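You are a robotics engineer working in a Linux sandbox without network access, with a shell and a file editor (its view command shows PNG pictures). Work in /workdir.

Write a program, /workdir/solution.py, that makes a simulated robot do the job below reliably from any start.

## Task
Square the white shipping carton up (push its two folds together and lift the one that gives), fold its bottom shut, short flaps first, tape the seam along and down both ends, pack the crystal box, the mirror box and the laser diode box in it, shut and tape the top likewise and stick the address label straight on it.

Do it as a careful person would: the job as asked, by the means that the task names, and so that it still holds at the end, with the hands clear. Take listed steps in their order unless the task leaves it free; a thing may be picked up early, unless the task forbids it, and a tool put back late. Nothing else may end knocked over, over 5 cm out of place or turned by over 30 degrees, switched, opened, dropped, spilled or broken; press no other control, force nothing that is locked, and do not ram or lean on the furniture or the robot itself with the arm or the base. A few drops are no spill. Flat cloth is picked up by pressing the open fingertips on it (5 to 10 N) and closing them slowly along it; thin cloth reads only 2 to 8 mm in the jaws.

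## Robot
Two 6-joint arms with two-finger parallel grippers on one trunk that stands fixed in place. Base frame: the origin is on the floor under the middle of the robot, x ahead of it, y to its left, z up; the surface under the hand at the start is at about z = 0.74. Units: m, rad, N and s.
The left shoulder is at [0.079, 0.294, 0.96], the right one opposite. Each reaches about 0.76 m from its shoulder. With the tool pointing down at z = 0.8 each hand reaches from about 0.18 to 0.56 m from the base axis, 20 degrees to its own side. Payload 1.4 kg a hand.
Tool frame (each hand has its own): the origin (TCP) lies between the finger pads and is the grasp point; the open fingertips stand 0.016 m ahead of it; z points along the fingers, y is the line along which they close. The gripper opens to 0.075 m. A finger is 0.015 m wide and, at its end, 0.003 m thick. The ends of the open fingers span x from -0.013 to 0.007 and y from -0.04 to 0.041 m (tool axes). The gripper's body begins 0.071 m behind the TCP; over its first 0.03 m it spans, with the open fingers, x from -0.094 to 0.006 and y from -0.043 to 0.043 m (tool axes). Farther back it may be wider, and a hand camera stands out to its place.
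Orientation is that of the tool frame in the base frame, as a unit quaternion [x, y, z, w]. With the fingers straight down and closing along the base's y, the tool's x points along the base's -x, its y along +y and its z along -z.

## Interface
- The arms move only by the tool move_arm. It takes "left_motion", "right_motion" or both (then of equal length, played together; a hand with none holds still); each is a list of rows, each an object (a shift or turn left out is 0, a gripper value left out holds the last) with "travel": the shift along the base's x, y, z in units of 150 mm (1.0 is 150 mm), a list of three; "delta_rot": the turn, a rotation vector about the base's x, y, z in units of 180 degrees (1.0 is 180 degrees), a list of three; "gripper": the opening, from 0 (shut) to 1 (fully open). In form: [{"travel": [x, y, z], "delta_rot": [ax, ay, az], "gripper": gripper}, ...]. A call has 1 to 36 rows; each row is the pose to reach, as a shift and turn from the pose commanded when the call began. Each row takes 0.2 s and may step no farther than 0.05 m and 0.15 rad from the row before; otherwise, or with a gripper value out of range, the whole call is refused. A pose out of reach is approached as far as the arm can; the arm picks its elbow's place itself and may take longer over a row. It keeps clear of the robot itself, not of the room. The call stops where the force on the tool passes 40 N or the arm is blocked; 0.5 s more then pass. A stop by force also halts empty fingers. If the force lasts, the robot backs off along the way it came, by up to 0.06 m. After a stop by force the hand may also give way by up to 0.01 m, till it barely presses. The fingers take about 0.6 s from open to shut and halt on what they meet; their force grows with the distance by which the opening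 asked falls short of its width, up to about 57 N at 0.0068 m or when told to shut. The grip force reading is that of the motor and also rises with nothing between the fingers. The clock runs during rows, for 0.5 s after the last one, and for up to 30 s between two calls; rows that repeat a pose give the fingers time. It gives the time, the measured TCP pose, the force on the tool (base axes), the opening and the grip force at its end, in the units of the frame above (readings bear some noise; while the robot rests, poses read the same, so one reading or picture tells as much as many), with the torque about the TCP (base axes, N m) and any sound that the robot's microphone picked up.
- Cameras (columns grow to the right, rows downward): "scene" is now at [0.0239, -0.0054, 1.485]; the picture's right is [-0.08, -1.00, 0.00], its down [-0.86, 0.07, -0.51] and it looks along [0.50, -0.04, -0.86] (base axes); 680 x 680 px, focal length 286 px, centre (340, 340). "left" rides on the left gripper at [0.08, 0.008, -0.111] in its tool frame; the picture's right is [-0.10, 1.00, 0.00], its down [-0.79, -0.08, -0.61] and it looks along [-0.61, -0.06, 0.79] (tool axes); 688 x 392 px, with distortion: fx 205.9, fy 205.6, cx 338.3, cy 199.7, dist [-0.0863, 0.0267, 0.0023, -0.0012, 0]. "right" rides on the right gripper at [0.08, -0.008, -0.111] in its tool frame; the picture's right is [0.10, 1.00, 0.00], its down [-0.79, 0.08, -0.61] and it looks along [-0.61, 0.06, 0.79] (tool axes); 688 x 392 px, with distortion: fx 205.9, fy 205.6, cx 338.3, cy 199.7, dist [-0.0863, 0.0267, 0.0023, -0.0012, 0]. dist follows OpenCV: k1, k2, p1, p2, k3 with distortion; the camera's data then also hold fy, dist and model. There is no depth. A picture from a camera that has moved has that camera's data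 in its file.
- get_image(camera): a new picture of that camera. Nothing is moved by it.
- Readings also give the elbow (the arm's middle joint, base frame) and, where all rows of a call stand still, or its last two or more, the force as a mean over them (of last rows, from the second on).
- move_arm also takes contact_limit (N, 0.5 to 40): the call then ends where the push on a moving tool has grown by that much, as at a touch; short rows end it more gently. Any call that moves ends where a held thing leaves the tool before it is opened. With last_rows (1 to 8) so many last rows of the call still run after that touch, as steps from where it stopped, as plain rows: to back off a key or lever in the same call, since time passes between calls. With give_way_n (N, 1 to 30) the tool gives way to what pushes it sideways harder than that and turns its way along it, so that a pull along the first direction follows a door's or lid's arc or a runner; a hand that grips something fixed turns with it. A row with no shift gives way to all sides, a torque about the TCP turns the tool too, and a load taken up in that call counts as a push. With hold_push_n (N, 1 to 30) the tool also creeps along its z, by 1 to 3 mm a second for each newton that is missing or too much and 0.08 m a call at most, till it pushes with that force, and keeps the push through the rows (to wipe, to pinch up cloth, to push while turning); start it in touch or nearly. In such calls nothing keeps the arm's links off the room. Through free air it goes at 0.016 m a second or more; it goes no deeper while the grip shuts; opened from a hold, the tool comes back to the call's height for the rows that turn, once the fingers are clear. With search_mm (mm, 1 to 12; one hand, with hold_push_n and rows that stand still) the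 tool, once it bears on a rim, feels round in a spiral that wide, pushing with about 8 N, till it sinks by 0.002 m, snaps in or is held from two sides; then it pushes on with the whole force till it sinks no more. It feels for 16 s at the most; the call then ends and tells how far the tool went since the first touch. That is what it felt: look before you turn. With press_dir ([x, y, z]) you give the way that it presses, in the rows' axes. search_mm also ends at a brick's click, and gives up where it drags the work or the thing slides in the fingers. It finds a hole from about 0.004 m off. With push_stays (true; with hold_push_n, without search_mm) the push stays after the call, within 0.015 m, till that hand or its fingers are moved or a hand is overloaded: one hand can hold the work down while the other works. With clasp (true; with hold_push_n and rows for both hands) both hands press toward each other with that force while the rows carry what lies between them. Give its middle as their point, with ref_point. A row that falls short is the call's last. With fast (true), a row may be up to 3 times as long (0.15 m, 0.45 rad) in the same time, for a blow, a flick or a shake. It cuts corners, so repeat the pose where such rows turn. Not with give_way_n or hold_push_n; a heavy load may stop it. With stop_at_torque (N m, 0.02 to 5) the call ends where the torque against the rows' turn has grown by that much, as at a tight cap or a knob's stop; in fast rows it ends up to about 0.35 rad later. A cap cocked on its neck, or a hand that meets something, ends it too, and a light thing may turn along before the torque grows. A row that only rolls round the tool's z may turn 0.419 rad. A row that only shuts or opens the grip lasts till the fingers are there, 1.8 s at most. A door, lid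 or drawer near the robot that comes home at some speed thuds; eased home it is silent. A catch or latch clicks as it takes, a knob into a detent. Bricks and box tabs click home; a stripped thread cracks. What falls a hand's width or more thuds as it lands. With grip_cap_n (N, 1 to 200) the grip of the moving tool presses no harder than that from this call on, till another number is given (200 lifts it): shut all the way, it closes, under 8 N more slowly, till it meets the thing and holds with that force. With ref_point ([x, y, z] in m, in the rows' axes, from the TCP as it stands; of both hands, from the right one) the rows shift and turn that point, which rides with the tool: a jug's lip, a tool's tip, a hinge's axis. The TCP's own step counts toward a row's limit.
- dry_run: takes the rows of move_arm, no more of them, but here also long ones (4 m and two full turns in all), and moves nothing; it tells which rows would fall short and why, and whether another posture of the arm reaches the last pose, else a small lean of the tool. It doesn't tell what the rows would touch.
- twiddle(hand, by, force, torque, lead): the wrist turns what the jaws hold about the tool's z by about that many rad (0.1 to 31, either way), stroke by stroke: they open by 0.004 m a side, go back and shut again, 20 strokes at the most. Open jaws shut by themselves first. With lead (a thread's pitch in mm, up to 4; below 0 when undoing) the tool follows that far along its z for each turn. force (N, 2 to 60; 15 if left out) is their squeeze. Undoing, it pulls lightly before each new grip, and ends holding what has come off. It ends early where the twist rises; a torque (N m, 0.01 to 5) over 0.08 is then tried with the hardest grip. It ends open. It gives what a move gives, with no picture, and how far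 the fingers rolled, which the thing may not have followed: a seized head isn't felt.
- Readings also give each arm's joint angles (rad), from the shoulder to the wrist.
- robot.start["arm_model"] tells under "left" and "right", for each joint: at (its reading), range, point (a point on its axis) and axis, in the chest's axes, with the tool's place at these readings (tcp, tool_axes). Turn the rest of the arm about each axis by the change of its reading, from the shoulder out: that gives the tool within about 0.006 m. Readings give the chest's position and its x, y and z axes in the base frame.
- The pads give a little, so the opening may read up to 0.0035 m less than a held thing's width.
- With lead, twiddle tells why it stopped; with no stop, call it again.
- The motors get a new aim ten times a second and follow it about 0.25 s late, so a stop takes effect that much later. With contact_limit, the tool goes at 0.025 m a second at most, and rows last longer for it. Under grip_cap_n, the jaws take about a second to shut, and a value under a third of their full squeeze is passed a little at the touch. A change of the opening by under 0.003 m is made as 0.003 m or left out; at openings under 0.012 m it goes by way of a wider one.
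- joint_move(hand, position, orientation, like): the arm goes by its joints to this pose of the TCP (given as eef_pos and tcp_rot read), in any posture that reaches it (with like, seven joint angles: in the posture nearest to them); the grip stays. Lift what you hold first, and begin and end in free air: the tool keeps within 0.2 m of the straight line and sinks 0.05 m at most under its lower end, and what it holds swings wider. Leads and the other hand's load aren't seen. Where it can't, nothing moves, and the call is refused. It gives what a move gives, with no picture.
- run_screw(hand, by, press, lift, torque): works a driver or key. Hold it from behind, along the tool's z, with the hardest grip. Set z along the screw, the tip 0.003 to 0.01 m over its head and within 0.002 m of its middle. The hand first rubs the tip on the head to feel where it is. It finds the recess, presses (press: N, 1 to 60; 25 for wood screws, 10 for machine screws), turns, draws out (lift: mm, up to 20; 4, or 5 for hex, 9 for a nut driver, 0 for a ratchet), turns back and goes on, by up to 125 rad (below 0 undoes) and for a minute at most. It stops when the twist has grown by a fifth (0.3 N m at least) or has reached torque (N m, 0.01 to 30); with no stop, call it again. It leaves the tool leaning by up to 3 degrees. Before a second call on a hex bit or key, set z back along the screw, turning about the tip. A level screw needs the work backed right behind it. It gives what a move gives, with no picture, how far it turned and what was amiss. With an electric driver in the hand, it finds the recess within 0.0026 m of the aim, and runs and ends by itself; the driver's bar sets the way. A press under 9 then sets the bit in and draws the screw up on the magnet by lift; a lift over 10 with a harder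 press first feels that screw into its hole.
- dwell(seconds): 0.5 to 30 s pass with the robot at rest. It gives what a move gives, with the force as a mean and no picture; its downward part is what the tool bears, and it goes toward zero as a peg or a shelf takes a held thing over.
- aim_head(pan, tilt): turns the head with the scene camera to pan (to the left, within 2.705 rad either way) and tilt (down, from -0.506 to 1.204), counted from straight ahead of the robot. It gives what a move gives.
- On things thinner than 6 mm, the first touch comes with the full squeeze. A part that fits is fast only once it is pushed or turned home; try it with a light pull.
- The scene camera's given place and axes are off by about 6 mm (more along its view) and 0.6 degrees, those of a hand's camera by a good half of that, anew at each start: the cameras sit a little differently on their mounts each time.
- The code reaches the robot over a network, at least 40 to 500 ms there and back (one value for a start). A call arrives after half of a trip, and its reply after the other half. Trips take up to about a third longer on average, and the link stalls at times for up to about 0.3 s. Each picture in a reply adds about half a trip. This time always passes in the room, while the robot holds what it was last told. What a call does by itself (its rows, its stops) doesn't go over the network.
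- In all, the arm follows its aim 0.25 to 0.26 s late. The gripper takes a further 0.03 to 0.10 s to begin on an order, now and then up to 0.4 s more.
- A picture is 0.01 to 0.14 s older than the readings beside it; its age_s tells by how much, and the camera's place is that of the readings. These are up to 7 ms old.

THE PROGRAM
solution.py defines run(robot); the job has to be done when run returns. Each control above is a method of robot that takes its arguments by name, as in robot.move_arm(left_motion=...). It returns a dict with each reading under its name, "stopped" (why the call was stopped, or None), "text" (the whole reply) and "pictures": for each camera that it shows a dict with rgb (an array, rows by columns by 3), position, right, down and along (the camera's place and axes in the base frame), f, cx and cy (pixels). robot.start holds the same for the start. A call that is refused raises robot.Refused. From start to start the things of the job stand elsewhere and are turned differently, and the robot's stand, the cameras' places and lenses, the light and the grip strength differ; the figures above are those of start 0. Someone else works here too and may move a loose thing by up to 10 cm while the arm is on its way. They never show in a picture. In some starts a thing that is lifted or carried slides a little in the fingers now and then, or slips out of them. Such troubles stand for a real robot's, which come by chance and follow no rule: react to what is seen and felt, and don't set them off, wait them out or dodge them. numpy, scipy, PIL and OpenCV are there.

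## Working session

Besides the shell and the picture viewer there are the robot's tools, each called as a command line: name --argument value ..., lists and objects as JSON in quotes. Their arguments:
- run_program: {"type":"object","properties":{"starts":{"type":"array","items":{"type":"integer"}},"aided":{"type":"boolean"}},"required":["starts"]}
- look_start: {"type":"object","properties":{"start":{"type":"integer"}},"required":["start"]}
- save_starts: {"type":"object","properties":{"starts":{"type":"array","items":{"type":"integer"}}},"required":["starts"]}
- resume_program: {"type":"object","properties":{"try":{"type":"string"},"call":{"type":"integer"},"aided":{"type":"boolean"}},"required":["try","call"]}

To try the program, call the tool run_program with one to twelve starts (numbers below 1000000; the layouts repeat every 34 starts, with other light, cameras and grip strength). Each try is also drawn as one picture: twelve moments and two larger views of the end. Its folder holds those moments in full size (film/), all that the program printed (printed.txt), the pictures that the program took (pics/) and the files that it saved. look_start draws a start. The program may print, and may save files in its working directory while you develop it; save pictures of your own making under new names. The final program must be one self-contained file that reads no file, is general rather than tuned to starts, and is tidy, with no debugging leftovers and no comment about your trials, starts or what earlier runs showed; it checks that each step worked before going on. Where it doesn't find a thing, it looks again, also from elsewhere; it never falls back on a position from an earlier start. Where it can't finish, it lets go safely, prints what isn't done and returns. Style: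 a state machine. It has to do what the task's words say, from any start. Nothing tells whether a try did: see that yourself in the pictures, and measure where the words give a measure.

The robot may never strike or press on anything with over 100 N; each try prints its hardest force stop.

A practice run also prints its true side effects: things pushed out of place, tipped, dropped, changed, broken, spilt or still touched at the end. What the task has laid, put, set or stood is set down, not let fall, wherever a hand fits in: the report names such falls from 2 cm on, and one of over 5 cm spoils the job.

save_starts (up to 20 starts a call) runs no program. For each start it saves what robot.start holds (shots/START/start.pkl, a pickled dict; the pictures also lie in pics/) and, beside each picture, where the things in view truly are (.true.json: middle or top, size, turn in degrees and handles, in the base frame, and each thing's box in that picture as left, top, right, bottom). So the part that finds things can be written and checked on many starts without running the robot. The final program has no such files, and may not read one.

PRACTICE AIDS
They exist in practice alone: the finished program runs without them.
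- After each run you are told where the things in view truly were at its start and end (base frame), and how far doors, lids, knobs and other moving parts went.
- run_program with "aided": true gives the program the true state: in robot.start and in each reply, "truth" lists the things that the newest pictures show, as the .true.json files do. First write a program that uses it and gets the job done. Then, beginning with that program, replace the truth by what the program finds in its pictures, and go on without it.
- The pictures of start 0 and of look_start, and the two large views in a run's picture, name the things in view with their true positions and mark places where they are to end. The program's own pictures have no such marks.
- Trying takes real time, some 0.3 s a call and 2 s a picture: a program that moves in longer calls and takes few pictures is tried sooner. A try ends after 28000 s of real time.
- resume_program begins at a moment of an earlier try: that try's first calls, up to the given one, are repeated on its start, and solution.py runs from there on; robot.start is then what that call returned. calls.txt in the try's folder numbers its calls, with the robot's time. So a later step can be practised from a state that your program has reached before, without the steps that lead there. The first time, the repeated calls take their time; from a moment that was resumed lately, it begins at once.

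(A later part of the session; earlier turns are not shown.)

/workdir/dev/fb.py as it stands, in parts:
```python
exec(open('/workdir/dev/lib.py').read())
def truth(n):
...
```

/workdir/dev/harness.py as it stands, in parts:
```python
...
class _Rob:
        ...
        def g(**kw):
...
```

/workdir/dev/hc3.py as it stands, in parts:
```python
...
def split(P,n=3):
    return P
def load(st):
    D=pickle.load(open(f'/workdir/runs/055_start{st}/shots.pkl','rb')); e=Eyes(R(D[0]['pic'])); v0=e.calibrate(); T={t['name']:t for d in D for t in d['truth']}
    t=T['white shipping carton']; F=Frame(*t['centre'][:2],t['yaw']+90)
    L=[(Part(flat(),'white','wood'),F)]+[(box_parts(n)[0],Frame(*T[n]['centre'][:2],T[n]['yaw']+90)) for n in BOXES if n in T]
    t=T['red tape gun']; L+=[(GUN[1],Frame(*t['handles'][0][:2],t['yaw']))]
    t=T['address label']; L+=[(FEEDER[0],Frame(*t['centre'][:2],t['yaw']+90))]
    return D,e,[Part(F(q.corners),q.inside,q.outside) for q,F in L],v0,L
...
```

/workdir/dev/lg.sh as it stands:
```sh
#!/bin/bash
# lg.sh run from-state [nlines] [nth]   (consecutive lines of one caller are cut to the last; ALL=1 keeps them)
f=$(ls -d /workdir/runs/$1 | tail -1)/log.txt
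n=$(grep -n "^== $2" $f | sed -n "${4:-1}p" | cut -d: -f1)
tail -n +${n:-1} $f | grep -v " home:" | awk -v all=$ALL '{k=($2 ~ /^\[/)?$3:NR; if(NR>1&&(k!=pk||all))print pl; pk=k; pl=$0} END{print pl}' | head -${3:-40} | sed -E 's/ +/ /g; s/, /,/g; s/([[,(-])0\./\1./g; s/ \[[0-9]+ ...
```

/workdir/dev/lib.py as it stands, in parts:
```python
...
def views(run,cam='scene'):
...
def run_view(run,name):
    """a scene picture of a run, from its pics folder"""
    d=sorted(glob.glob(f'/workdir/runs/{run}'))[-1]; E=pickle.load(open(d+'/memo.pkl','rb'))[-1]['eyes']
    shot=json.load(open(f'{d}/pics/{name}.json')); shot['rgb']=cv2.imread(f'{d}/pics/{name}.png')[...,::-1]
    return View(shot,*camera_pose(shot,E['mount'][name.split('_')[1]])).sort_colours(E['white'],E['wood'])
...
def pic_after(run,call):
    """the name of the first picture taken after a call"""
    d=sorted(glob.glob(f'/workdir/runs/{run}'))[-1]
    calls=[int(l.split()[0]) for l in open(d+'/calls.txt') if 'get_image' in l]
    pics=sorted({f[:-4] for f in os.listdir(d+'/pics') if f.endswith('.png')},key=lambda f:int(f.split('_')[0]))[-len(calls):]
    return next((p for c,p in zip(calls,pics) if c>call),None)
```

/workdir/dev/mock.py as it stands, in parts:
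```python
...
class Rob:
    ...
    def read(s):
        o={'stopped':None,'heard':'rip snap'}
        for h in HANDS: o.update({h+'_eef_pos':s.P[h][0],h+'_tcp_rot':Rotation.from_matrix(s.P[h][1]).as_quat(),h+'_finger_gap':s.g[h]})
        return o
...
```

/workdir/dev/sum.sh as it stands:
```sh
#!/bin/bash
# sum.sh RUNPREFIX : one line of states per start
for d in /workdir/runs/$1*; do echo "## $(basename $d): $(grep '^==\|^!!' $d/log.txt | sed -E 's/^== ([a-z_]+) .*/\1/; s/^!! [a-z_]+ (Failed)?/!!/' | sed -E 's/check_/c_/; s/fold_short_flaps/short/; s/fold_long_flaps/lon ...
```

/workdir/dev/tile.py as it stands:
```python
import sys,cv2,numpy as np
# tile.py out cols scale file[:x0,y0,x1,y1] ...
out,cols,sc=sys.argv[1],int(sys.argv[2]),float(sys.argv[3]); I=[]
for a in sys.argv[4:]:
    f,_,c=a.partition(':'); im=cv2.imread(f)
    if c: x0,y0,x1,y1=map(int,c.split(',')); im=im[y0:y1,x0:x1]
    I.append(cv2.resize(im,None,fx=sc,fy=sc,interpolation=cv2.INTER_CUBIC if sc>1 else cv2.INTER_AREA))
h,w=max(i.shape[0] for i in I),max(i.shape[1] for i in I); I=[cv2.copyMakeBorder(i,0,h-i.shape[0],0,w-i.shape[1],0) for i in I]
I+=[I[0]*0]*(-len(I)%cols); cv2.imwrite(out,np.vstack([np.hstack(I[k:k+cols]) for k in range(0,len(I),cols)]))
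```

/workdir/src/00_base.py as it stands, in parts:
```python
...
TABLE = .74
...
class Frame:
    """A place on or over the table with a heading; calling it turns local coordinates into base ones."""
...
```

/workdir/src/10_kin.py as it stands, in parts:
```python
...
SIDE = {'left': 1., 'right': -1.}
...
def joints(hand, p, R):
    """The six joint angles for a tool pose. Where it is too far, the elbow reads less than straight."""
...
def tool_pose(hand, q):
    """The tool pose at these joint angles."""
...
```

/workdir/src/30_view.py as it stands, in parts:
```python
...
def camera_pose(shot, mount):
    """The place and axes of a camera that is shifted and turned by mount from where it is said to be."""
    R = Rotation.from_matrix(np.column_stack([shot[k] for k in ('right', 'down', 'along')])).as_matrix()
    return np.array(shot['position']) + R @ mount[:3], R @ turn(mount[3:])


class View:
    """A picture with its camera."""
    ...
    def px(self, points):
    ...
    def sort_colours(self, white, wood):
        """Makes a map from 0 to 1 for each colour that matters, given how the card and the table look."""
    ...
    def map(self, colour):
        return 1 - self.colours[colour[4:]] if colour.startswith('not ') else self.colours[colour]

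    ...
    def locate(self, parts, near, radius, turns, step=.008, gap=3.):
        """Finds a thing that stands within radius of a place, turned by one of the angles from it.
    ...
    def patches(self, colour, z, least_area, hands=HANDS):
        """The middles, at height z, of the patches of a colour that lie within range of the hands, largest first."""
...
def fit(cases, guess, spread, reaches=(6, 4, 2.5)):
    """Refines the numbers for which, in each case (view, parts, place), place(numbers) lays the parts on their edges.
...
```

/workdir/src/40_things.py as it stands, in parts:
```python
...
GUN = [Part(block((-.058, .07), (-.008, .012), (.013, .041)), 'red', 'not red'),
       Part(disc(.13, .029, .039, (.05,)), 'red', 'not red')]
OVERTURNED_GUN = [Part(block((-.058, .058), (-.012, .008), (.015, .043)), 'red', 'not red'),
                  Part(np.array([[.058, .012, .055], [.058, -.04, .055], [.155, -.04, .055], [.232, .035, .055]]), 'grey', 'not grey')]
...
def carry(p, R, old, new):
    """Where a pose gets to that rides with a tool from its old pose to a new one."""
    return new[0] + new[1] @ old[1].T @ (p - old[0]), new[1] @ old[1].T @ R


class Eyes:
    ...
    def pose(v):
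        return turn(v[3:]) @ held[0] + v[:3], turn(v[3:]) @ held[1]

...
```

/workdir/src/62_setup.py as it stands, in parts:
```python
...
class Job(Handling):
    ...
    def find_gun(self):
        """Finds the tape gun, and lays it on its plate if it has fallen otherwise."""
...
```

run_program --starts '[138,166,171,174,177,180]' --aided true

```text
start 138: the program ran to its end; ended at 1548 s after 844 calls; force stops 0; side effects: none; picture: runs/150_start138/film.png
truly, at the start (base frame, m): crystal box middle [0.487, 0.108, 0.757], turned 2.0 degrees; white shipping carton inside top [0.414, -0.269, 0.818], turned -132.0 degrees; mirror box middle [0.476, -0.053, 0.757], turned -175.0 degrees; laser diode box middle [0.346, -0.086, 0.755], turned -66.0 degrees; address label middle [0.57, -0.101, 0.815], turned -139.0 degrees; white shipping carton back bottom flap middle [0.281, -0.351, 0.751], turned to 0.0 degrees (shut 90.0, open 0.0); white shipping carton back wall middle [0.347, -0.41, 0.751], turned to 178.0 degrees (shut 90.0, open 0.0); white shipping carton right bottom flap middle [0.261, -0.379, 0.744], turned to -0.0 degrees (shut 90.0, open 0.0); white shipping carton front bottom flap middle [0.382, -0.239, 0.742], turned to 0.0 degrees (shut 90.0, open 0.0); white shipping carton left bottom flap middle [0.408, -0.216, 0.748], turned to 0.0 degrees (shut 90.0, open 0.0); white shipping carton back top flap middle [0.413, -0.47, 0.751], turned to 0.0 degrees (shut 90.0, open 0.0); white shipping carton left wall middle [0.471, -0.273, 0.748], turned to 2.0 degrees (shut 90.0, open 0.0); white shipping carton front top flap middle [0.514, -0.358, 0.742], turned to 0.0 degrees (shut 90.0, open 0.0); white shipping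 carton left top flap middle [0.534, -0.329, 0.748], turned to 0.0 degrees (shut 90.0, open 0.0); leaflet middle [0.446, -0.637, 0.873], turned -136.0 degrees; red tape gun middle [0.013, -0.526, 0.769], turned -30.0 degrees
truly, at the end (base frame, m): white shipping carton middle [0.447, -0.147, 0.792], turned -95.0 degrees; address label middle [0.396, -0.145, 0.845], turned 175.0 degrees; red tape gun middle [0.007, -0.538, 0.769], turned -26.0 degrees; leaflet middle [0.446, -0.637, 0.873], turned -136.0 degrees; white shipping carton right wall middle [0.36, -0.252, 0.792], turned to 89.5 degrees (shut 90.0, open 0.0); white shipping carton right top flap middle [0.364, -0.213, 0.839], turned to 89.9 degrees (shut 90.0, open 0.0); white shipping carton back top flap middle [0.332, -0.137, 0.843], turned to 90.2 degrees (shut 90.0, open 0.0); white shipping carton back wall middle [0.294, -0.134, 0.792], turned to 90.5 degrees (shut 90.0, open 0.0); white shipping carton left wall middle [0.381, -0.029, 0.792], turned to 89.5 degrees (shut 90.0, open 0.0); white shipping carton front top flap middle [0.409, -0.143, 0.843], turned to 90.2 degrees (shut 90.0, open 0.0); white shipping carton left top flap middle [0.378, -0.067, 0.839], turned to 89.9 degrees (shut 90.0, open 0.0)
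truly, parts that move: white shipping carton back bottom flap turns from 90 (shut) to 0 (open) degrees: 0 at the start, -22.5 to 90.3 on the way, 90 at the end; white shipping carton back wall turns from 90 (shut) to 0 (open) degrees: 178 at the start, 45 to 178 on the way, 90.5 at the end; white shipping carton right bottom flap turns from 90 (shut) to 0 (open) degrees: -0 at the start, -0 to 102.5 on the way, 89.7 at the end; white shipping carton front bottom flap turns from 90 (shut) to 0 (open) degrees: 0 at the start, -8.8 to 90.3 on the way, 90 at the end; white shipping carton left bottom flap turns from 90 (shut) to 0 (open) degrees: 0 at the start, 0 to 101.4 on the way, 89.7 at the end; white shipping carton back top flap turns from 90 (shut) to 0 (open) degrees: 0 at the start, -33.5 to 90.3 on the way, 90.2 at the end; white shipping carton left wall turns from 90 (shut) to 0 (open) degrees: 2 at the start, 2 to 135 on the way, 89.5 at the end; white shipping carton front top flap turns from 90 (shut) to 0 (open) degrees: 0 at the start, -10.4 to 90.3 on the way, 90.2 at the end
make_room: the mirror box is not in the fingers
tape: the arm was stopped (stopped in row 25 (right hand): the held thing left the tool; the commanded pose is now the measured one)
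tape: the tape gun had to be dragged within reach
return_gun: the arm was stopped (stopped in row 16 (right hand): the held thing left the tool; the commanded pose is now the measured one)
The job is at its end.

start 166: the program ran to its end; ended at 539 s after 327 calls; force stops 0; side effects: none; picture: runs/150_start166/film.png
truly, at the start (base frame, m): white shipping carton middle [0.46, -0.092, 0.742], turned -83.0 degrees; crystal box middle [0.415, 0.219, 0.757], turned -165.0 degrees; white shipping carton inside top [0.416, -0.098, 0.818], turned -83.0 degrees; mirror box middle [0.327, 0.182, 0.757], turned -108.0 degrees; laser diode box middle [0.435, 0.098, 0.755], turned -30.0 degrees; address label middle [0.602, 0.1, 0.815], turned -103.0 degrees; white shipping carton front bottom flap middle [0.372, -0.103, 0.742], turned to 0.0 degrees (shut 90.0, open 0.0); white shipping carton left bottom flap middle [0.372, -0.068, 0.748], turned to 0.0 degrees (shut 90.0, open 0.0); white shipping carton back bottom flap middle [0.39, -0.252, 0.751], turned to 0.0 degrees (shut 90.0, open 0.0); white shipping carton left wall middle [0.456, -0.058, 0.748], turned to 2.0 degrees (shut 90.0, open 0.0); white shipping carton back wall middle [0.479, -0.241, 0.751], turned to 178.0 degrees (shut 90.0, open 0.0); white shipping carton left top flap middle [0.54, -0.047, 0.748], turned to 0.0 degrees (shut 90.0, open 0.0); white shipping carton front top flap middle [0.548, -0.082, 0.742], turned to 0.0 degrees (shut 90.0, open 0.0); white shipping carton back top flap middle [0.567, -0.23, 0.751], turned to 0.0 degrees (shut 90.0, open 0.0); label feeder middle [0.627, 0.094, 0.777], turned -103.0 degrees; red tape gun middle [0.45, -0.479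, 0.769], turned 4.0 degrees
truly, at the end (base frame, m): white shipping carton middle [0.34, -0.072, 0.866], turned -92.0 degrees; crystal box middle [0.415, 0.219, 0.757], turned -165.0 degrees; mirror box middle [0.327, 0.182, 0.757], turned -108.0 degrees; laser diode box middle [0.333, 0.325, 0.755], turned -110.0 degrees; address label middle [0.602, 0.1, 0.815], turned -103.0 degrees; red tape gun middle [0.384, -0.686, 0.767], turned 155.0 degrees; white shipping carton left wall middle [0.42, 0.038, 0.866], turned to 89.7 degrees (shut 90.0, open 0.0); white shipping carton left bottom flap middle [0.419, -0.001, 0.915], turned to 87.3 degrees (shut 90.0, open 0.0); white shipping carton right wall middle [0.414, -0.186, 0.866], turned to 89.7 degrees (shut 90.0, open 0.0); white shipping carton left top flap middle [0.42, 0.037, 0.782], turned to 1.1 degrees (shut 90.0, open 0.0); white shipping carton right bottom flap middle [0.415, -0.148, 0.915], turned to 87.3 degrees (shut 90.0, open 0.0); white shipping carton front bottom flap middle [0.37, -0.073, 0.941], turned to 51.6 degrees (shut 90.0, open 0.0); white shipping carton right top flap middle [0.414, -0.186, 0.782], turned to -0.0 degrees (shut 90.0, open 0.0)
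truly, parts that move: white shipping carton front bottom flap turns from 90 (shut) to 0 (open) degrees: 0 at the start, -1.3 to 90.3 on the way, 51.6 at the end; white shipping carton left bottom flap turns from 90 (shut) to 0 (open) degrees: 0 at the start, -0.3 to 96.9 on the way, 87.3 at the end; white shipping carton back bottom flap turns from 90 (shut) to 0 (open) degrees: 0 at the start, -21.2 to 90.3 on the way, 52.1 at the end; white shipping carton left wall turns from 90 (shut) to 0 (open) degrees: 2 at the start, 2 to 135 on the way, 89.7 at the end; white shipping carton back wall turns from 90 (shut) to 0 (open) degrees: 178 at the start, 45 to 178 on the way, 90.3 at the end; white shipping carton left top flap turns from 90 (shut) to 0 (open) degrees: 0 at the start, 0 to 4.5 on the way, 1.1 at the end; white shipping carton front top flap turns from 90 (shut) to 0 (open) degrees: 0 at the start, 0 to 5 on the way, 0.5 at the end; white shipping carton back top flap turns from 90 (shut) to 0 (open) degrees: 0 at the start, -1.6 to 1.7 on the way, 1 at the end
tape: the arm was stopped (stopped in row 23 (right hand): the held thing left the tool; the commanded pose is now the measured one)
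tape: the tape gun is no longer where it was
tape: the tape gun is no longer where it was
tape: the tape gun is no longer where it was
tape: the tape gun is no longer where it was
tape: the tape gun is no longer where it was
tape: the arm was stopped (stopped in row 15 (right hand): the held thing left the tool; the commanded pose is now the measured one)
Not done: tape (bottom) and all that follows it.

start 171: the program ran to its end; ended at 1340 s after 655 calls; force stops 0; side effects: none; picture: runs/150_start171/film.png
truly, at the start (base frame, m): white shipping carton middle [0.477, -0.109, 0.742], turned -76.0 degrees; crystal box middle [0.322, 0.25, 0.757], turned 158.0 degrees; white shipping carton inside top [0.434, -0.12, 0.818], turned -76.0 degrees; mirror box middle [0.473, 0.154, 0.757], turned 129.0 degrees; laser diode box middle [0.307, 0.017, 0.755], turned 83.0 degrees; address label middle [0.586, 0.11, 0.815], turned -108.0 degrees; white shipping carton left bottom flap middle [0.386, -0.096, 0.748], turned to 0.0 degrees (shut 90.0, open 0.0); white shipping carton front bottom flap middle [0.391, -0.131, 0.742], turned to 0.0 degrees (shut 90.0, open 0.0); white shipping carton left wall middle [0.468, -0.075, 0.748], turned to 2.0 degrees (shut 90.0, open 0.0); label feeder middle [0.61, 0.102, 0.777], turned -108.0 degrees; white shipping carton left top flap middle [0.551, -0.054, 0.748], turned to 0.0 degrees (shut 90.0, open 0.0); white shipping carton back bottom flap middle [0.427, -0.276, 0.751], turned to 0.0 degrees (shut 90.0, open 0.0); white shipping carton front top flap middle [0.563, -0.087, 0.742], turned to 0.0 degrees (shut 90.0, open 0.0); white shipping carton back wall middle [0.513, -0.254, 0.751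], turned to 178.0 degrees (shut 90.0, open 0.0)
truly, at the end (base frame, m): white shipping carton middle [0.514, -0.146, 0.792], turned -95.0 degrees; address label middle [0.465, -0.144, 0.845], turned 175.0 degrees; red tape gun middle [0.466, -0.456, 0.769], turned 18.0 degrees; white shipping carton right wall middle [0.427, -0.251, 0.792], turned to 89.7 degrees (shut 90.0, open 0.0); white shipping carton right top flap middle [0.431, -0.213, 0.839], turned to 89.8 degrees (shut 90.0, open 0.0); white shipping carton back top flap middle [0.399, -0.136, 0.843], turned to 90.1 degrees (shut 90.0, open 0.0); white shipping carton back wall middle [0.361, -0.133, 0.792], turned to 90.3 degrees (shut 90.0, open 0.0); white shipping carton left wall middle [0.447, -0.028, 0.792], turned to 89.7 degrees (shut 90.0, open 0.0)
truly, parts that move: white shipping carton left bottom flap turns from 90 (shut) to 0 (open) degrees: 0 at the start, -0.2 to 95.5 on the way, 89.7 at the end; white shipping carton front bottom flap turns from 90 (shut) to 0 (open) degrees: 0 at the start, -0.8 to 90.3 on the way, 90 at the end; white shipping carton left wall turns from 90 (shut) to 0 (open) degrees: 2 at the start, 2 to 135 on the way, 89.7 at the end; white shipping carton left top flap turns from 90 (shut) to 0 (open) degrees: 0 at the start, -0.7 to 99.5 on the way, 89.8 at the end; white shipping carton back bottom flap turns from 90 (shut) to 0 (open) degrees: 0 at the start, -22.1 to 90.3 on the way, 90 at the end; white shipping carton front top flap turns from 90 (shut) to 0 (open) degrees: 0 at the start, -10.8 to 90.3 on the way, 90.1 at the end; white shipping carton back wall turns from 90 (shut) to 0 (open) degrees: 178 at the start, 45 to 178 on the way, 90.3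 at the end; white shipping carton back top flap turns from 90 (shut) to 0 (open) degrees: 0 at the start, -14.4 to 90.3 on the way, 90.1 at the end
The job is at its end.

start 174: the program ran to its end; ended at 1432 s after 691 calls; force stops 0; side effects: none; picture: runs/150_start174/film.png
truly, at the start (base frame, m): white shipping carton middle [0.497, -0.102, 0.742], turned -100.0 degrees; crystal box middle [0.371, 0.115, 0.757], turned -167.0 degrees; white shipping carton inside top [0.453, -0.094, 0.818], turned -100.0 degrees; mirror box middle [0.28, -0.001, 0.757], turned -119.0 degrees; laser diode box middle [0.464, 0.254, 0.755], turned -8.0 degrees; address label middle [0.523, 0.136, 0.815], turned -103.0 degrees; white shipping carton back bottom flap middle [0.384, -0.235, 0.751], turned to 0.0 degrees (shut 90.0, open 0.0); white shipping carton front bottom flap middle [0.41, -0.087, 0.742], turned to 0.0 degrees (shut 90.0, open 0.0); white shipping carton right bottom flap middle [0.382, -0.27, 0.744], turned to -0.0 degrees (shut 90.0, open 0.0); white shipping carton left bottom flap middle [0.42, -0.053, 0.748], turned to 0.0 degrees (shut 90.0, open 0.0); white shipping carton back wall middle [0.472, -0.25, 0.751], turned to 178.0 degrees (shut 90.0, open 0.0); white shipping carton left wall middle [0.503, -0.067, 0.748], turned to 2.0 degrees (shut 90.0, open 0.0); white shipping carton back top flap middle [0.559, -0.265, 0.751], turned to 0.0 degrees (shut 90.0, open 0.0); label feeder middle [0.548, 0.131, 0.777], turned -103.0 degrees; white shipping carton front top flap middle [0.585, -0.117, 0.742], turned to 0.0 degrees (shut 90.0, open 0.0); white shipping carton left top flap middle [0.587, -0.082, 0.748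], turned to 0.0 degrees (shut 90.0, open 0.0)
truly, at the end (base frame, m): white shipping carton middle [0.516, -0.144, 0.792], turned -94.0 degrees; address label middle [0.469, -0.14, 0.845], turned 178.0 degrees; white shipping carton right wall middle [0.431, -0.25, 0.792], turned to 90.2 degrees (shut 90.0, open 0.0); white shipping carton right top flap middle [0.434, -0.212, 0.839], turned to 89.8 degrees (shut 90.0, open 0.0); red tape gun middle [0.532, -0.5, 0.769], turned -10.0 degrees; label feeder middle [0.548, 0.131, 0.777], turned -103.0 degrees; white shipping carton back top flap middle [0.401, -0.135, 0.843], turned to 90.1 degrees (shut 90.0, open 0.0); white shipping carton back wall middle [0.363, -0.132, 0.792], turned to 89.8 degrees (shut 90.0, open 0.0)
truly, parts that move: white shipping carton back bottom flap turns from 90 (shut) to 0 (open) degrees: 0 at the start, -21.9 to 90.3 on the way, 90 at the end; white shipping carton front bottom flap turns from 90 (shut) to 0 (open) degrees: 0 at the start, -0.7 to 90.3 on the way, 90 at the end; white shipping carton right bottom flap turns from 90 (shut) to 0 (open) degrees: -0 at the start, -0.7 to 102.2 on the way, 89.7 at the end; white shipping carton left bottom flap turns from 90 (shut) to 0 (open) degrees: 0 at the start, -0.1 to 99.7 on the way, 89.7 at the end; white shipping carton back wall turns from 90 (shut) to 0 (open) degrees: 178 at the start, 45 to 178 on the way, 89.8 at the end; white shipping carton left wall turns from 90 (shut) to 0 (open) degrees: 2 at the start, 2 to 135 on the way, 90.2 at the end; white shipping carton back top flap turns from 90 (shut) to 0 (open) degrees: 0 at the start, -20.9 to 90.3 on the way, 90.1 at the end; white shipping carton front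 top flap turns from 90 (shut) to 0 (open) degrees: 0 at the start, -10 to 90.3 on the way, 90.1 at the end
clear_gun: the arm was stopped (stopped in row 5 (right hand): the held thing left the tool; the commanded pose is now the measured one)
The job is at its end.

start 177: the program ran to its end; ended at 1446 s after 654 calls; force stops 0; side effects: none; picture: runs/150_start177/film.png
truly, at the start (base frame, m): white shipping carton middle [0.382, -0.095, 0.742], turned -75.0 degrees; crystal box middle [0.4, 0.222, 0.757], turned 116.0 degrees; white shipping carton inside top [0.339, -0.107, 0.818], turned -75.0 degrees; mirror box middle [0.419, 0.331, 0.757], turned -42.0 degrees; laser diode box middle [0.505, 0.275, 0.755], turned -29.0 degrees; address label middle [0.606, 0.107, 0.815], turned -88.0 degrees; white shipping carton left bottom flap middle [0.291, -0.083, 0.748], turned to 0.0 degrees (shut 90.0, open 0.0); white shipping carton front bottom flap middle [0.296, -0.118, 0.742], turned to 0.0 degrees (shut 90.0, open 0.0); white shipping carton left wall middle [0.373, -0.061, 0.748], turned to 2.0 degrees (shut 90.0, open 0.0); white shipping carton left top flap middle [0.455, -0.039, 0.748], turned to 0.0 degrees (shut 90.0, open 0.0); white shipping carton back bottom flap middle [0.335, -0.263, 0.751], turned to 0.0 degrees (shut 90.0, open 0.0); white shipping carton front top flap middle [0.468, -0.072, 0.742], turned to 0.0 degrees (shut 90.0, open 0.0); white shipping carton back wall middle [0.421, -0.24, 0.751], turned to 178.0 degrees (shut 90.0, open 0.0); white shipping carton back top flap middle [0.507, -0.217, 0.751], turned to 0.0 degrees (shut 90.0, open 0.0); label feeder middle [0.632, 0.108, 0.777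], turned -88.0 degrees; red tape gun middle [0.485, -0.469, 0.769], turned 33.0 degrees
truly, at the end (base frame, m): white shipping carton middle [0.513, -0.142, 0.792], turned -96.0 degrees; address label middle [0.461, -0.148, 0.845], turned 176.0 degrees; red tape gun middle [0.477, -0.47, 0.769], turned 31.0 degrees; white shipping carton right wall middle [0.426, -0.246, 0.792], turned to 89.9 degrees (shut 90.0, open 0.0); white shipping carton right top flap middle [0.43, -0.208, 0.839], turned to 89.8 degrees (shut 90.0, open 0.0); white shipping carton back top flap middle [0.398, -0.131, 0.843], turned to 90.1 degrees (shut 90.0, open 0.0); white shipping carton back wall middle [0.36, -0.127, 0.792], turned to 90.1 degrees (shut 90.0, open 0.0)
truly, parts that move: white shipping carton left bottom flap turns from 90 (shut) to 0 (open) degrees: 0 at the start, -0.4 to 94.5 on the way, 89.7 at the end; white shipping carton front bottom flap turns from 90 (shut) to 0 (open) degrees: 0 at the start, -10.1 to 90.3 on the way, 90 at the end; white shipping carton left wall turns from 90 (shut) to 0 (open) degrees: 2 at the start, 2 to 135 on the way, 90 at the end; white shipping carton left top flap turns from 90 (shut) to 0 (open) degrees: 0 at the start, 0 to 101.7 on the way, 89.8 at the end; white shipping carton back bottom flap turns from 90 (shut) to 0 (open) degrees: 0 at the start, -20.9 to 90.3 on the way, 90 at the end; white shipping carton front top flap turns from 90 (shut) to 0 (open) degrees: 0 at the start, -10.7 to 90.3 on the way, 90.1 at the end; white shipping carton back wall turns from 90 (shut) to 0 (open) degrees: 178 at the start, 45 to 178 on the way, 90.1 at the end; white shipping carton back top flap turns from 90 (shut) to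 0 (open) degrees: 0 at the start, -20.7 to 90.3 on the way, 90.1 at the end
Not done: the label is askew by 8 degrees.
The job is at its end.

start 180: the program ran to its end; ended at 1310 s after 651 calls; force stops 0; side effects: none; picture: runs/150_start180/film.png
truly, at the start (base frame, m): white shipping carton middle [0.446, -0.045, 0.742], turned -84.0 degrees; crystal box middle [0.46, 0.283, 0.757], turned -68.0 degrees; white shipping carton inside top [0.401, -0.05, 0.818], turned -84.0 degrees; mirror box middle [0.451, 0.17, 0.757], turned 85.0 degrees; laser diode box middle [0.358, 0.2, 0.755], turned -74.0 degrees; address label middle [0.586, 0.17, 0.815], turned -65.0 degrees; white shipping carton left bottom flap middle [0.357, -0.019, 0.748], turned to 0.0 degrees (shut 90.0, open 0.0); white shipping carton front bottom flap middle [0.357, -0.054, 0.742], turned to 0.0 degrees (shut 90.0, open 0.0); white shipping carton back bottom flap middle [0.374, -0.203, 0.751], turned to 0.0 degrees (shut 90.0, open 0.0); white shipping carton left wall middle [0.442, -0.01, 0.748], turned to 2.0 degrees (shut 90.0, open 0.0); white shipping carton back wall middle [0.462, -0.194, 0.751], turned to 178.0 degrees (shut 90.0, open 0.0); white shipping carton left top flap middle [0.526, -0.001, 0.748], turned to 0.0 degrees (shut 90.0, open 0.0); white shipping carton front top flap middle [0.534, -0.035, 0.742], turned to 0.0 degrees (shut 90.0, open 0.0); white shipping carton back top flap middle [0.55, -0.184, 0.751], turned to 0.0 degrees (shut 90.0, open 0.0); label feeder middle [0.61, 0.181, 0.777], turned -65.0 degrees
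truly, at the end (base frame, m): white shipping carton middle [0.515, -0.143, 0.792], turned -96.0 degrees; address label middle [0.463, -0.139, 0.845], turned 175.0 degrees; white shipping carton right wall middle [0.426, -0.247, 0.792], turned to 89.6 degrees (shut 90.0, open 0.0); white shipping carton right top flap middle [0.43, -0.209, 0.839], turned to 89.8 degrees (shut 90.0, open 0.0); white shipping carton back top flap middle [0.4, -0.132, 0.843], turned to 90.1 degrees (shut 90.0, open 0.0); white shipping carton back wall middle [0.362, -0.127, 0.792], turned to 90.4 degrees (shut 90.0, open 0.0); red tape gun middle [0.551, -0.395, 0.769], turned 9.0 degrees
truly, parts that move: white shipping carton left bottom flap turns from 90 (shut) to 0 (open) degrees: 0 at the start, -0.1 to 96.8 on the way, 89.7 at the end; white shipping carton front bottom flap turns from 90 (shut) to 0 (open) degrees: 0 at the start, -9.1 to 90.3 on the way, 90 at the end; white shipping carton back bottom flap turns from 90 (shut) to 0 (open) degrees: 0 at the start, -21.8 to 90.3 on the way, 90 at the end; white shipping carton left wall turns from 90 (shut) to 0 (open) degrees: 2 at the start, 2 to 135 on the way, 89.6 at the end; white shipping carton back wall turns from 90 (shut) to 0 (open) degrees: 178 at the start, 45 to 178 on the way, 90.4 at the end; white shipping carton left top flap turns from 90 (shut) to 0 (open) degrees: 0 at the start, 0 to 99.5 on the way, 89.8 at the end; white shipping carton front top flap turns from 90 (shut) to 0 (open) degrees: 0 at the start, -10.9 to 90.3 on the way, 90.1 at the end; white shipping carton back top flap turns from 90 (shut) to 0 (open) degrees: 0 at the start, -21.2 to 90.3 on the way, 90.1 at the end
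The job is at its end.
```

```bash
cd /workdir && dev/sum.sh 150
```

```text
## 150_start138:  survey make_room !!('the mirror box is not in the fingers') make_roomx4 clear_gun slide_flatx7 square_up c_square stand_up c_standing short long tape c_tape turnx3 tape !!('the arm was stopped (stopped in row 25 (right hand): the held thin c_tape TIPPED PACKED short long tape !!('the tape gun had to be dragged within reach') c_tape TAPED return_gun !!('the arm was stopped (stopped in row 16 (right hand): the held thin FINISHED
taped 1.00 1.00; taped 1.00 1.00; taped 0.01 0.00; taped 1.00 1.00; taped 1.00 1.00; askew 0.16 0.00; 
## 150_start166:  survey make_roomx2 clear_gun slide_flatx2 square_up c_square stand_up c_standing short long tape !!('the arm was stopped (stopped in row 23 (right hand): the held thin c_tape tape !!('the tape gun is no longer where it was') c_tape tape !!('the tape gun is no longer where it was') c_tape tape !!('the tape gun is no longer where it was') c_tape tape !!('the tape gun is no longer where it was') c_tape tape !!('the tape gun is no longer where it was') c_tape tape !!('the arm was stopped (stopped in row 15 (right hand): the held thin c_tape
taped 0.00 0.00; taped 0.00 0.00; taped 0.00 0.00; taped 0.00 0.00; taped 0.00 0.00; taped 0.00 0.00; taped 0.00 0.00; 
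## 150_start171:  survey make_roomx2 clear_gun slide_flatx2 square_up c_square stand_up c_standing short long TAPED TIPPED PACKED short long TAPED FINISHED
taped 1.00 1.00; taped 1.00 1.00; taped 1.00 1.00; taped 1.00 1.00; askew 0.01 0.00; 
## 150_start174:  survey make_roomx3 clear_gun !!('the arm was stopped (stopped in row 5 (right hand): the held thing clear_gun slide_flatx2 square_up c_square stand_up c_standing short long TAPED TIPPED PACKED short long TAPED FINISHED
taped 1.00 1.00; taped 1.00 1.00; taped 1.00 1.00; taped 1.00 1.00; askew 1.98 0.01; 
## 150_start177:  START c_square stand_up c_standing short long TAPED TIPPED PACKED short long TAPED FINISHED
taped 1.00 1.00; taped 1.00 1.00; taped 1.00 1.00; taped 1.00 1.00; askew -8.08 0.00; 
## 150_start180:  START c_square stand_up c_standing short long TAPED TIPPED PACKED short long TAPED FINISHED
taped 1.00 1.00; taped 1.00 1.00; taped 1.00 1.00; taped 1.00 1.00; askew 1.10 0.00; 
```

```bash
cd /workdir && dev/lg.sh '150_start166' 'tape' 60 | grep -v ODD | cut -c1-150
```

```text
== tape bottom call 185 t 315 | C[.342,-.074,.866] y-92 t90 w89 bab=52 leb=87 rib=88 frb=40
 ? find_gun ('(.399,-.455,249.7)',True) T(.418,-.077,-2.0)
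 ? find_carton 0.175 loose False ('(.419,-.076,-2.0)',90.0) T(.418,-.077,-2.0)
 188 :1535 l e[-1,4,0] F[0,-1,-1] g0 r e[-2,-3,-1] F[0,1,0] g0 | C[.342,-.074,.866] y-92 t90 w89 bab=52 leb=87 rib=88 frb=40
 189 :1536 l e[1,2,2] F[0,-1,-1] g0 r e[0,-2,-4] F[0,0,1] g0 | C[.342,-.074,.866] y-92 t90 w89 bab=52 leb=87 rib=88 frb=40
 190 :1445 l e[-5,4,0] F[1,-1,-8] g0 r e[-3,-7,-2] F[0,1,-7] g0 | C[.341,-.074,.866] y-92 t90 w89 bab=90 leb=90 rib=90 frb=90
 191 :1539 l e[-2,4,1] F[1,-2,-8] g0 LAG51 | C[.341,-.074,.866] y-92 t90 w89 bab=90 leb=90 rib=90 frb=90
 192 :1540 l e[-4,7,-2] F[1,-1,-10] g40 LAG55 | C[.341,-.074,.866] y-92 t90 w89 bab=90 leb=90 rib=90 frb=90
 193 :1541 r e[-2,1,0] F[0,0,0] g0 m10 | C[.341,-.074,.866] y-92 t90 w89 bab=90 leb=90 rib=90 frb=90
 ? find_gun ('(.399,-.455,249.7)',True) T(.417,-.077,-2.0)
 196 :883 r e[-2,0,0] F[0,0,0] g75 | C[.341,-.074,.866] y-92 t90 w89 bab=90 leb=90 rib=90 frb=90
 197 :884 r e[1,0,1] F[0,0,-1] g75 | C[.341,-.074,.866] y-92 t90 w89 bab=90 leb=90 rib=90 frb=90
 ? refine (.399,-.459,249.7) T(.417,-.077,-2.0)
 199 :889 r e[2,0,3] F[0,-1,-1] g52 | C[.341,-.074,.866] y-92 t90 w89 bab=90 leb=90 rib=90 frb=90
 200 :892 r e[1,0,1] F[0,0,-1] g22 | C[.341,-.074,.866] y-92 t90 w89 bab=90 leb=90 rib=90 frb=90
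 ? find_carton 0.175 shut False ('(.418,-.077,-2.8)',90.0) T(.417,-.077,-2.0)
 202 :1594 r e[-5,-3,-1] F[0,0,5] g22 H[81,-15,29] gf60 | C[.341,-.074,.866] y-92 t90 w89 bab=90 leb=90 rib=90 frb=90
 203 :1596 r e[0,0,0] F[0,0,0] g0 thud stopped in row 23 (right hand): the held thing left the tool; the commanded pose is now the measured one | C[.3
!! tape Failed('the arm was stopped (stopped in row 23 (right hand): the held thing left the tool; the commanded pose is now the measured one)')
 204 :913 r e[0,0,0] F[0,0,0] g0 | C[.341,-.074,.866] y-92 t90 w89 bab=76 leb=89 rib=89 frb=77
 205 :916 r e[0,0,0] F[0,0,0] g12 | C[.341,-.074,.866] y-92 t90 w89 bab=75 leb=89 rib=89 frb=77
 206 :918 r e[0,0,0] F[0,0,0] g12 | C[.341,-.074,.866] y-92 t90 w89 bab=75 leb=89 rib=89 frb=77
 208 :913 l e[0,0,0] F[0,0,0] g40 | C[.341,-.074,.866] y-92 t90 w89 bab=75 leb=89 rib=89 frb=77
 209 :916 l e[1,1,2] F[0,0,-1] g52 | C[.341,-.074,.866] y-92 t90 w89 bab=71 leb=89 rib=89 frb=75
 210 :918 l e[-7,10,-18] F[0,0,3] g52 | C[.34,-.072,.866] y-92 t90 w89 bab=52 leb=87 rib=87 frb=52
== check_tape bottom call 211 t 366 | C[.34,-.072,.866] y-92 t90 w89 bab=52 leb=87 rib=87 frb=52
 ? find_carton 0.175 loose False ('(.417,-.073,-1.4)',90.0) T(.416,-.075,-2.0)
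 214 :1616 r e[0,-1,1] F[0,0,-1] g75 | C[.34,-.072,.866] y-92 t90 w90 bab=52 leb=87 rib=87 frb=52
 taped 0.0 0.0
== tape bottom call 216 t 375 | C[.34,-.072,.866] y-92 t90 w90 bab=52 leb=87 rib=87 frb=52
 ? find_gun ('(.435,-.654,157.5)',False) T(.416,-.075,-2.0)
 219 :883 r e[-3,-1,-2] F[0,0,0] g75 m-4 | C[.34,-.072,.866] y-92 t90 w90 bab=52 leb=87 rib=87 frb=52
 220 :884 r e[0,-3,2] F[0,0,0] g75 m13 | C[.34,-.072,.866] y-92 t90 w90 bab=52 leb=87 rib=87 frb=52
 ? refine None T(.416,-.075,-2.0)
!! tape Failed('the tape gun is no longer where it was')
 222 :913 r e[0,-1,2] F[0,0,-1] g75 m11 | C[.34,-.072,.866] y-92 t90 w90 bab=52 leb=87 rib=87 frb=52
 223 :916 r e[0,-1,2] F[0,0,-1] g75 m11 | C[.34,-.072,.866] y-92 t90 w90 bab=52 leb=87 rib=87 frb=52
 224 :918 r e[1,2,2] a6 F[0,0,-1] g75 m-15 | C[.34,-.072,.866] y-92 t90 w90 bab=52 leb=87 rib=87 frb=52
 226 :913 l e[-1,0,1] F[0,0,0] g52 m14 | C[.34,-.072,.866] y-92 t90 w90 bab=52 leb=87 rib=87 frb=52
 227 :916 l e[-1,1,0] F[0,0,0] g64 m14 | C[.34,-.072,.866] y-92 t90 w90 bab=52 leb=87 rib=87 frb=52
 228 :918 l e[-4,1,-3] a16 F[0,0,0] g64 m-10 | C[.34,-.072,.866] y-92 t90 w90 bab=52 leb=87 rib=87 frb=52
== check_tape bottom call 229 t 393 | C[.34,-.072,.866] y-92 t90 w90 bab=52 leb=87 rib=87 frb=52
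 ? find_carton 0.175 loose False ('(.417,-.073,-1.4)',90.0) T(.416,-.075,-2.0)
 232 :1616 r e[-1,-1,3] F[0,1,-2] g75 | C[.34,-.072,.866] y-92 t90 w90 bab=52 leb=87 rib=87 frb=52
 taped 0.0 0.0
== tape bottom call 234 t 401 | C[.34,-.072,.866] y-92 t90 w90 bab=52 leb=87 rib=87 frb=52
 ? find_gun ('(.429,-.664,156.4)',False) T(.416,-.075,-2.0)
 237 :883 r e[-3,0,-2] F[0,0,0] g75 m-6 | C[.34,-.072,.866] y-92 t90 w90 bab=52 leb=87 rib=87 frb=52
 238 :884 r e[-2,1,0] F[0,0,0] g75 m10 | C[.34,-.072,.866] y-92 t90 w90 bab=52 leb=87 rib=87 frb=52
 ? refine None T(.416,-.075,-2.0)
!! tape Failed('the tape gun is no longer where it was')
 240 :913 r e[-1,1,-2] F[0,0,1] g75 m11 | C[.34,-.072,.866] y-92 t90 w90 bab=52 leb=87 rib=87 frb=52
 241 :916 r e[-1,2,-4] F[0,0,1] g75 m11 | C[.34,-.072,.866] y-92 t90 w90 bab=52 leb=87 rib=87 frb=52
 242 :918 r e[1,3,-2] a5 F[0,0,0] g75 m-14 | C[.34,-.072,.866] y-92 t90 w90 bab=52 leb=87 rib=87 frb=52
 244 :913 l e[0,1,0] F[0,0,0] g64 m12 | C[.34,-.072,.866] y-92 t90 w90 bab=52 leb=87 rib=87 frb=52
 245 :916 l e[0,1,0] F[0,0,0] g75 m12 | C[.34,-.072,.866] y-92 t90 w90 bab=52 leb=87 rib=87 frb=52
 246 :918 l e[-5,1,-2] a17 F[0,0,-1] g75 m-12 | C[.34,-.072,.866] y-92 t90 w90 bab=52 leb=87 rib=87 frb=52
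== check_tape bottom call 247 t 418 | C[.34,-.072,.866] y-92 t90 w90 bab=52 leb=87 rib=87 frb=52
 ? find_carton 0.175 loose False ('(.417,-.073,-1.5)',90.0) T(.416,-.075,-2.0)
 250 :1616 r e[-2,-1,0] F[0,0,0] g75 | C[.34,-.072,.866] y-92 t90 w90 bab=52 leb=87 rib=87 frb=52
```

```bash
cd /workdir && cat > /tmp/a.py <<'E'
exec(open('dev/lib.py').read())
r='150_start166'
a,b=pic_after(r,216),pic_after(r,220)
print(a,b)
v=run_view(r,a)
os.system(f'python3 dev/tile.py /tmp/t.png 2 1 runs/{r}/pics/{b}.png /tmp/s.png') if cv2.imwrite('/tmp/s.png',cv2.resize(v.rgb[150:346,400:680,::-1],None,fx=2,fy=2,interpolation=cv2.INTER_CUBIC)) else 0
for parts in (GUN, OVERTURNED_GUN, *map(gun_on_edge, (22, 35, -52))):
    for _, point in v.patches('red', TABLE + parts[0].corners[:, 2].mean() + .012, .0012)[:3]:
        f,s=v.locate(parts, Frame(*point[:2], 0), .05, range(0, 360, 8), .007, 2.); print(f.pose.round(3),round(s,2))
    print()
E
python3 /tmp/a.py; grep -n "^== tape" runs/150_start166/log.txt | tail -1; dev/lg.sh '150_start166' 'tape' 22 7 | grep -v ODD | cut -c1-110
```

```text
249_scene 253_right
[  0.434  -0.651 157.082] 0.25
[ 0.326  0.137 99.602] 0.11

[  0.435  -0.654 157.503] 0.61
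[ 0.312  0.216 87.916] 0.19

[  0.455  -0.656 141.254] 0.31
[3.59000e-01 1.53000e-01 3.32125e+02] 0.22

[  0.487  -0.694 127.43 ] 0.29
[3.38000e-01 2.06000e-01 2.36075e+02] 0.25

[  0.37   -0.527 294.833] 0.34

310:== tape bottom call 306 t 504 | C[0.34, -0.072, 0.866] y-92 t90 w90 bab=52 leb=87 rib=87 frb=52
== tape bottom call 306 t 504 | C[.34,-.072,.866] y-92 t90 w90 bab=52 leb=87 rib=87 frb=52
 ? find_gun ('(.420,-.710,150.6)',False) T(.416,-.075,-2.0)
 309 :883 r e[-2,1,0] F[0,0,0] g75 m18 | C[.34,-.072,.866] y-92 t90 w90 bab=52 leb=87 rib=87 frb=52
 310 :884 r e[-1,0,2] F[0,0,-1] g75 | C[.34,-.072,.866] y-92 t90 w90 bab=52 leb=87 rib=87 frb=52
 ? refine (.426,-.724,148.0) T(.416,-.075,-2.0)
 312 :889 r e[2,0,5] F[0,-1,-1] g52 | C[.34,-.072,.866] y-92 t90 w90 bab=52 leb=87 rib=87 frb=52
 313 :892 r e[0,0,2] F[0,0,0] g22 | C[.34,-.072,.866] y-92 t90 w90 bab=52 leb=87 rib=87 frb=52
 314 :1196 r e[-8,9,-19] F[0,0,4] g22 H[116,21,-11] gf7 | C[.34,-.072,.866] y-92 t90 w90 bab=52 leb=87 rib=87 
 315 :1197 r e[0,0,0] F[0,0,0] g23 m19 stopped in row 15 (right hand): the held thing left the tool; the comma
!! tape Failed('the arm was stopped (stopped in row 15 (right hand): the held thing left the tool; the command
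 316 :913 r e[0,0,0] F[0,0,0] g11 m19 | C[.34,-.072,.866] y-92 t90 w90 bab=52 leb=87 rib=87 frb=52
 317 :918 r e[4,-4,0] a11 F[-1,1,0] g0 m-21 | C[.34,-.072,.866] y-92 t90 w90 bab=52 leb=87 rib=87 frb=52
 319 :913 l e[0,0,0] F[0,0,0] g75 m13 | C[.34,-.072,.866] y-92 t90 w90 bab=52 leb=87 rib=87 frb=52
 320 :916 l e[0,0,0] F[0,0,0] g75 m13 | C[.34,-.072,.866] y-92 t90 w90 bab=52 leb=87 rib=87 frb=52
 321 :918 l e[-3,-1,-5] a18 F[0,0,1] g75 m-12 | C[.34,-.072,.866] y-92 t90 w90 bab=52 leb=87 rib=87 frb=52
== check_tape bottom call 322 t 530 | C[.34,-.072,.866] y-92 t90 w90 bab=52 leb=87 rib=87 frb=52
 ? find_carton 0.175 loose False ('(.417,-.073,-1.5)',90.0) T(.416,-.075,-2.0)
 325 :1616 r e[0,-1,0] F[0,0,0] g75 | C[.34,-.072,.866] y-92 t90 w90 bab=52 leb=87 rib=87 frb=52
 taped 0.0 0.0
END C[.34,-.072,.866] y-92 t90 w90 bab=52 leb=87 rib=87 frb=52 {'left': [.1,2.1,-.2,.6,1.0,-.4,4.5,-3.2,9.9],'[ WARN:0@0.377] global loadsave.cpp:1063 imwrite_ Unsupported depth image for selected encoder is fallbacked to CV_8U.
```

View /tmp/t.png

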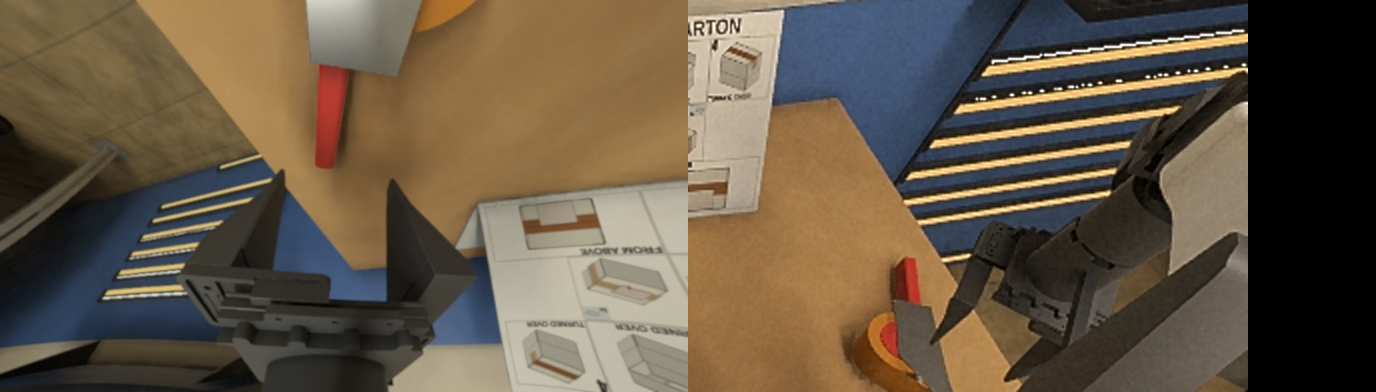

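```bash
cd /workdir && grep -n "find_gun\|refine" runs/150_start166/log.txt | tail -13 | cut -c1-90; cat > /tmp/a.py <<'E'
exec(open('dev/lib.py').read())
r='150_start166'
out=[]
for i,v,p in views(r,'right'):
    if 'take' in p['who']: out.append((i,v,p))
v=run_view(r,'249_scene')
f,parts=find_gun(v)
def draw(v,parts,f,col,im,s=1):
    for part in parts:
        h=cv2.convexHull((v.px(f(part.corners))*s).astype(np.int32)); cv2.polylines(im,[h],True,col,1)
im=cv2.resize(v.rgb[...,::-1].astype(np.uint8),None,fx=3,fy=3,interpolation=cv2.INTER_CUBIC); draw(v,parts,f,(0,255,0),im,3)
cv2.imwrite('/tmp/s.png',im[750:1142,1350:1800])
i,h,p=[o for o in out if o[2].get('call',0)>=0][-6]
print(len(out),p['who'],p.keys())
im=h.rgb[...,::-1].astype(np.uint8).copy(); draw(h,parts,f,(0,255,0),im)
pose,share=fit([(h, parts, lambda v: Frame(*v))], f.pose, [.015, .015, 8], (14, 8, 4, 2.5)); print(f.pose,pose,share)
draw(h,parts,Frame(*pose),(255,0,0),im)
print([ (g.pose,s) for g,s in [h.locate(parts,f,.08,range(-16,17,4),.005,3.)]])
cv2.imwrite('/tmp/h.png',im)
os.system('python3 dev/tile.py /tmp/t.png 2 1 /tmp/h.png /tmp/s.png')
E
python3 /tmp/a.py
```

```text
219:  ? refine None T(0.416,-0.075,-2.0)
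235:  ? find_gun ('(0.429,-0.664,156.4)', False) T(0.416,-0.075,-2.0)
238:  ? refine None T(0.416,-0.075,-2.0)
254:  ? find_gun ('(0.428,-0.674,155.3)', False) T(0.416,-0.075,-2.0)
257:  ? refine None T(0.416,-0.075,-2.0)
273:  ? find_gun ('(0.427,-0.686,153.8)', False) T(0.416,-0.075,-2.0)
276:  ? refine None T(0.416,-0.075,-2.0)
292:  ? find_gun ('(0.427,-0.699,151.9)', False) T(0.416,-0.075,-2.0)
295:  ? refine None T(0.416,-0.075,-2.0)
311:  ? find_gun ('(0.420,-0.710,150.6)', False) T(0.416,-0.075,-2.0)
314:  ? refine (0.426,-0.724,148.0) T(0.416,-0.075,-2.0)
317:  314 [516] turn_gun_over:1196<find_gun:1134 r e[-8,9,-19] a4 F[0,0,4] g22 m20 H[116,2
318:  315 [519] turn_gun_over:1197<find_gun:1134 r e[0,0,0] a0 F[0,0,0] g23 m19  stopped iTraceback (most recent call last):
  File "/tmp/a.py", line 4, in <module>
    for i,v,p in views(r,'right'):
                 ~~~~~^^^^^^^^^^^
  File "<string>", line 6, in views
FileNotFoundError: [Errno 2] No such file or directory: '/workdir/runs/150_start166/pics.pkl'
```

View /tmp/t.png

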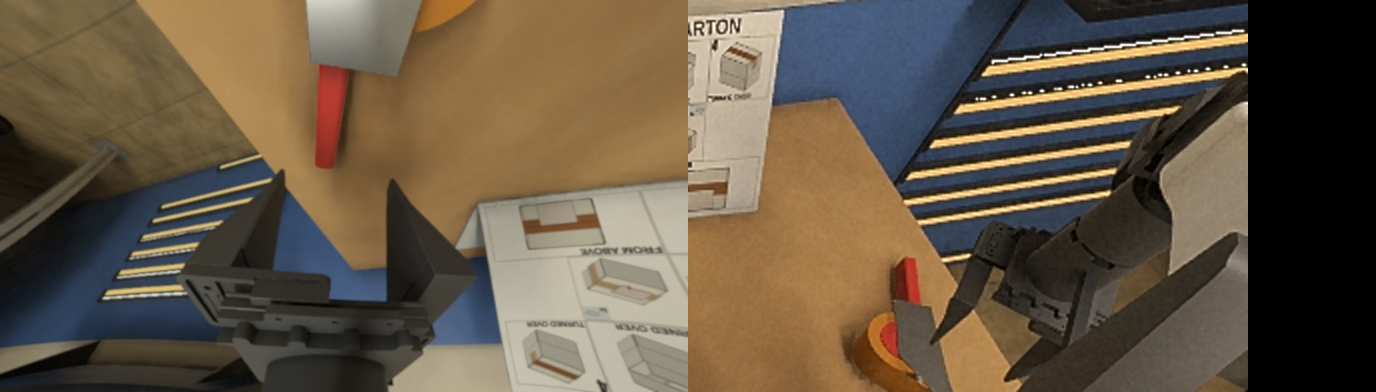

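```bash
cd /workdir && cat >> dev/lib.py <<'E'
def hand_view(run,name):
    """a hand picture of a run; the tool's reading is worked out from the camera's stated place"""
    d=sorted(glob.glob(f'/workdir/runs/{run}'))[-1]; M=pickle.load(open(d+'/memo.pkl','rb'))[-1]; E=M['eyes']; cam=name.split('_')[1]
    shot=json.load(open(f'{d}/pics/{name}.json')); shot['rgb']=cv2.imread(f'{d}/pics/{name}.png')[...,::-1]
    s=SIDE[cam]; pc=np.array([.08,.008*s,-.111]); Rc=Rotation.from_matrix(np.column_stack([[-.1*s,1,0],[-.79,-.08*s,-.61],[-.61,-.06*s,.79]])).as_matrix()
    P0,R0=camera_pose(shot,np.zeros(6)); Rt=R0@Rc.T; rd=(P0-Rt@pc,Rt); e=M['arms']['error'][cam]
    a,b=tool_pose(cam,joints(cam,*rd)+e[:6])
    return View(shot,*carry(*camera_pose(shot,E['mount'][cam]),rd,(a+e[6:],b))).sort_colours(E['white'],E['wood'])
def draw(v,parts,f,col,im,s=1):
    for part in parts: cv2.polylines(im,[cv2.convexHull((v.px(f(part.corners))*s).astype(np.int32))],True,col,1)
E
cat > /tmp/a.py <<'E'
exec(open('dev/lib.py').read())
r='150_start166'
v=run_view(r,'249_scene')
f,parts=find_gun(v)
im=cv2.resize(v.rgb[...,::-1].astype(np.uint8),None,fx=3,fy=3,interpolation=cv2.INTER_CUBIC); draw(v,parts,f,(0,255,0),im,3)
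cv2.imwrite('/tmp/s.png',im[750:1142,1350:1800])
h=hand_view(r,'253_right')
im=h.rgb[...,::-1].astype(np.uint8).copy(); draw(h,parts,f,(0,255,0),im)
pose,share=fit([(h, parts, lambda v: Frame(*v))], f.pose, [.015, .015, 8], (14, 8, 4, 2.5)); print(f.pose,pose,share)
draw(h,parts,Frame(*pose),(255,0,0),im)
print([ (g.pose,s) for g,s in [h.locate(parts,f,.08,range(-16,17,4),.005,3.)]])
cv2.imwrite('/tmp/h.png',im)
os.system('python3 dev/tile.py /tmp/t.png 2 1 /tmp/h.png /tmp/s.png')
E
python3 /tmp/a.py
```

```text
[  0.43455327  -0.65356362 157.50316438] [  0.43455327  -0.65356362 157.50316438] 0.0
[(array([  0.46269484,  -0.68148961, 154.94771234]), np.float64(0.6956521739130435))]<string>:37: RuntimeWarning: invalid value encountered in cast
```

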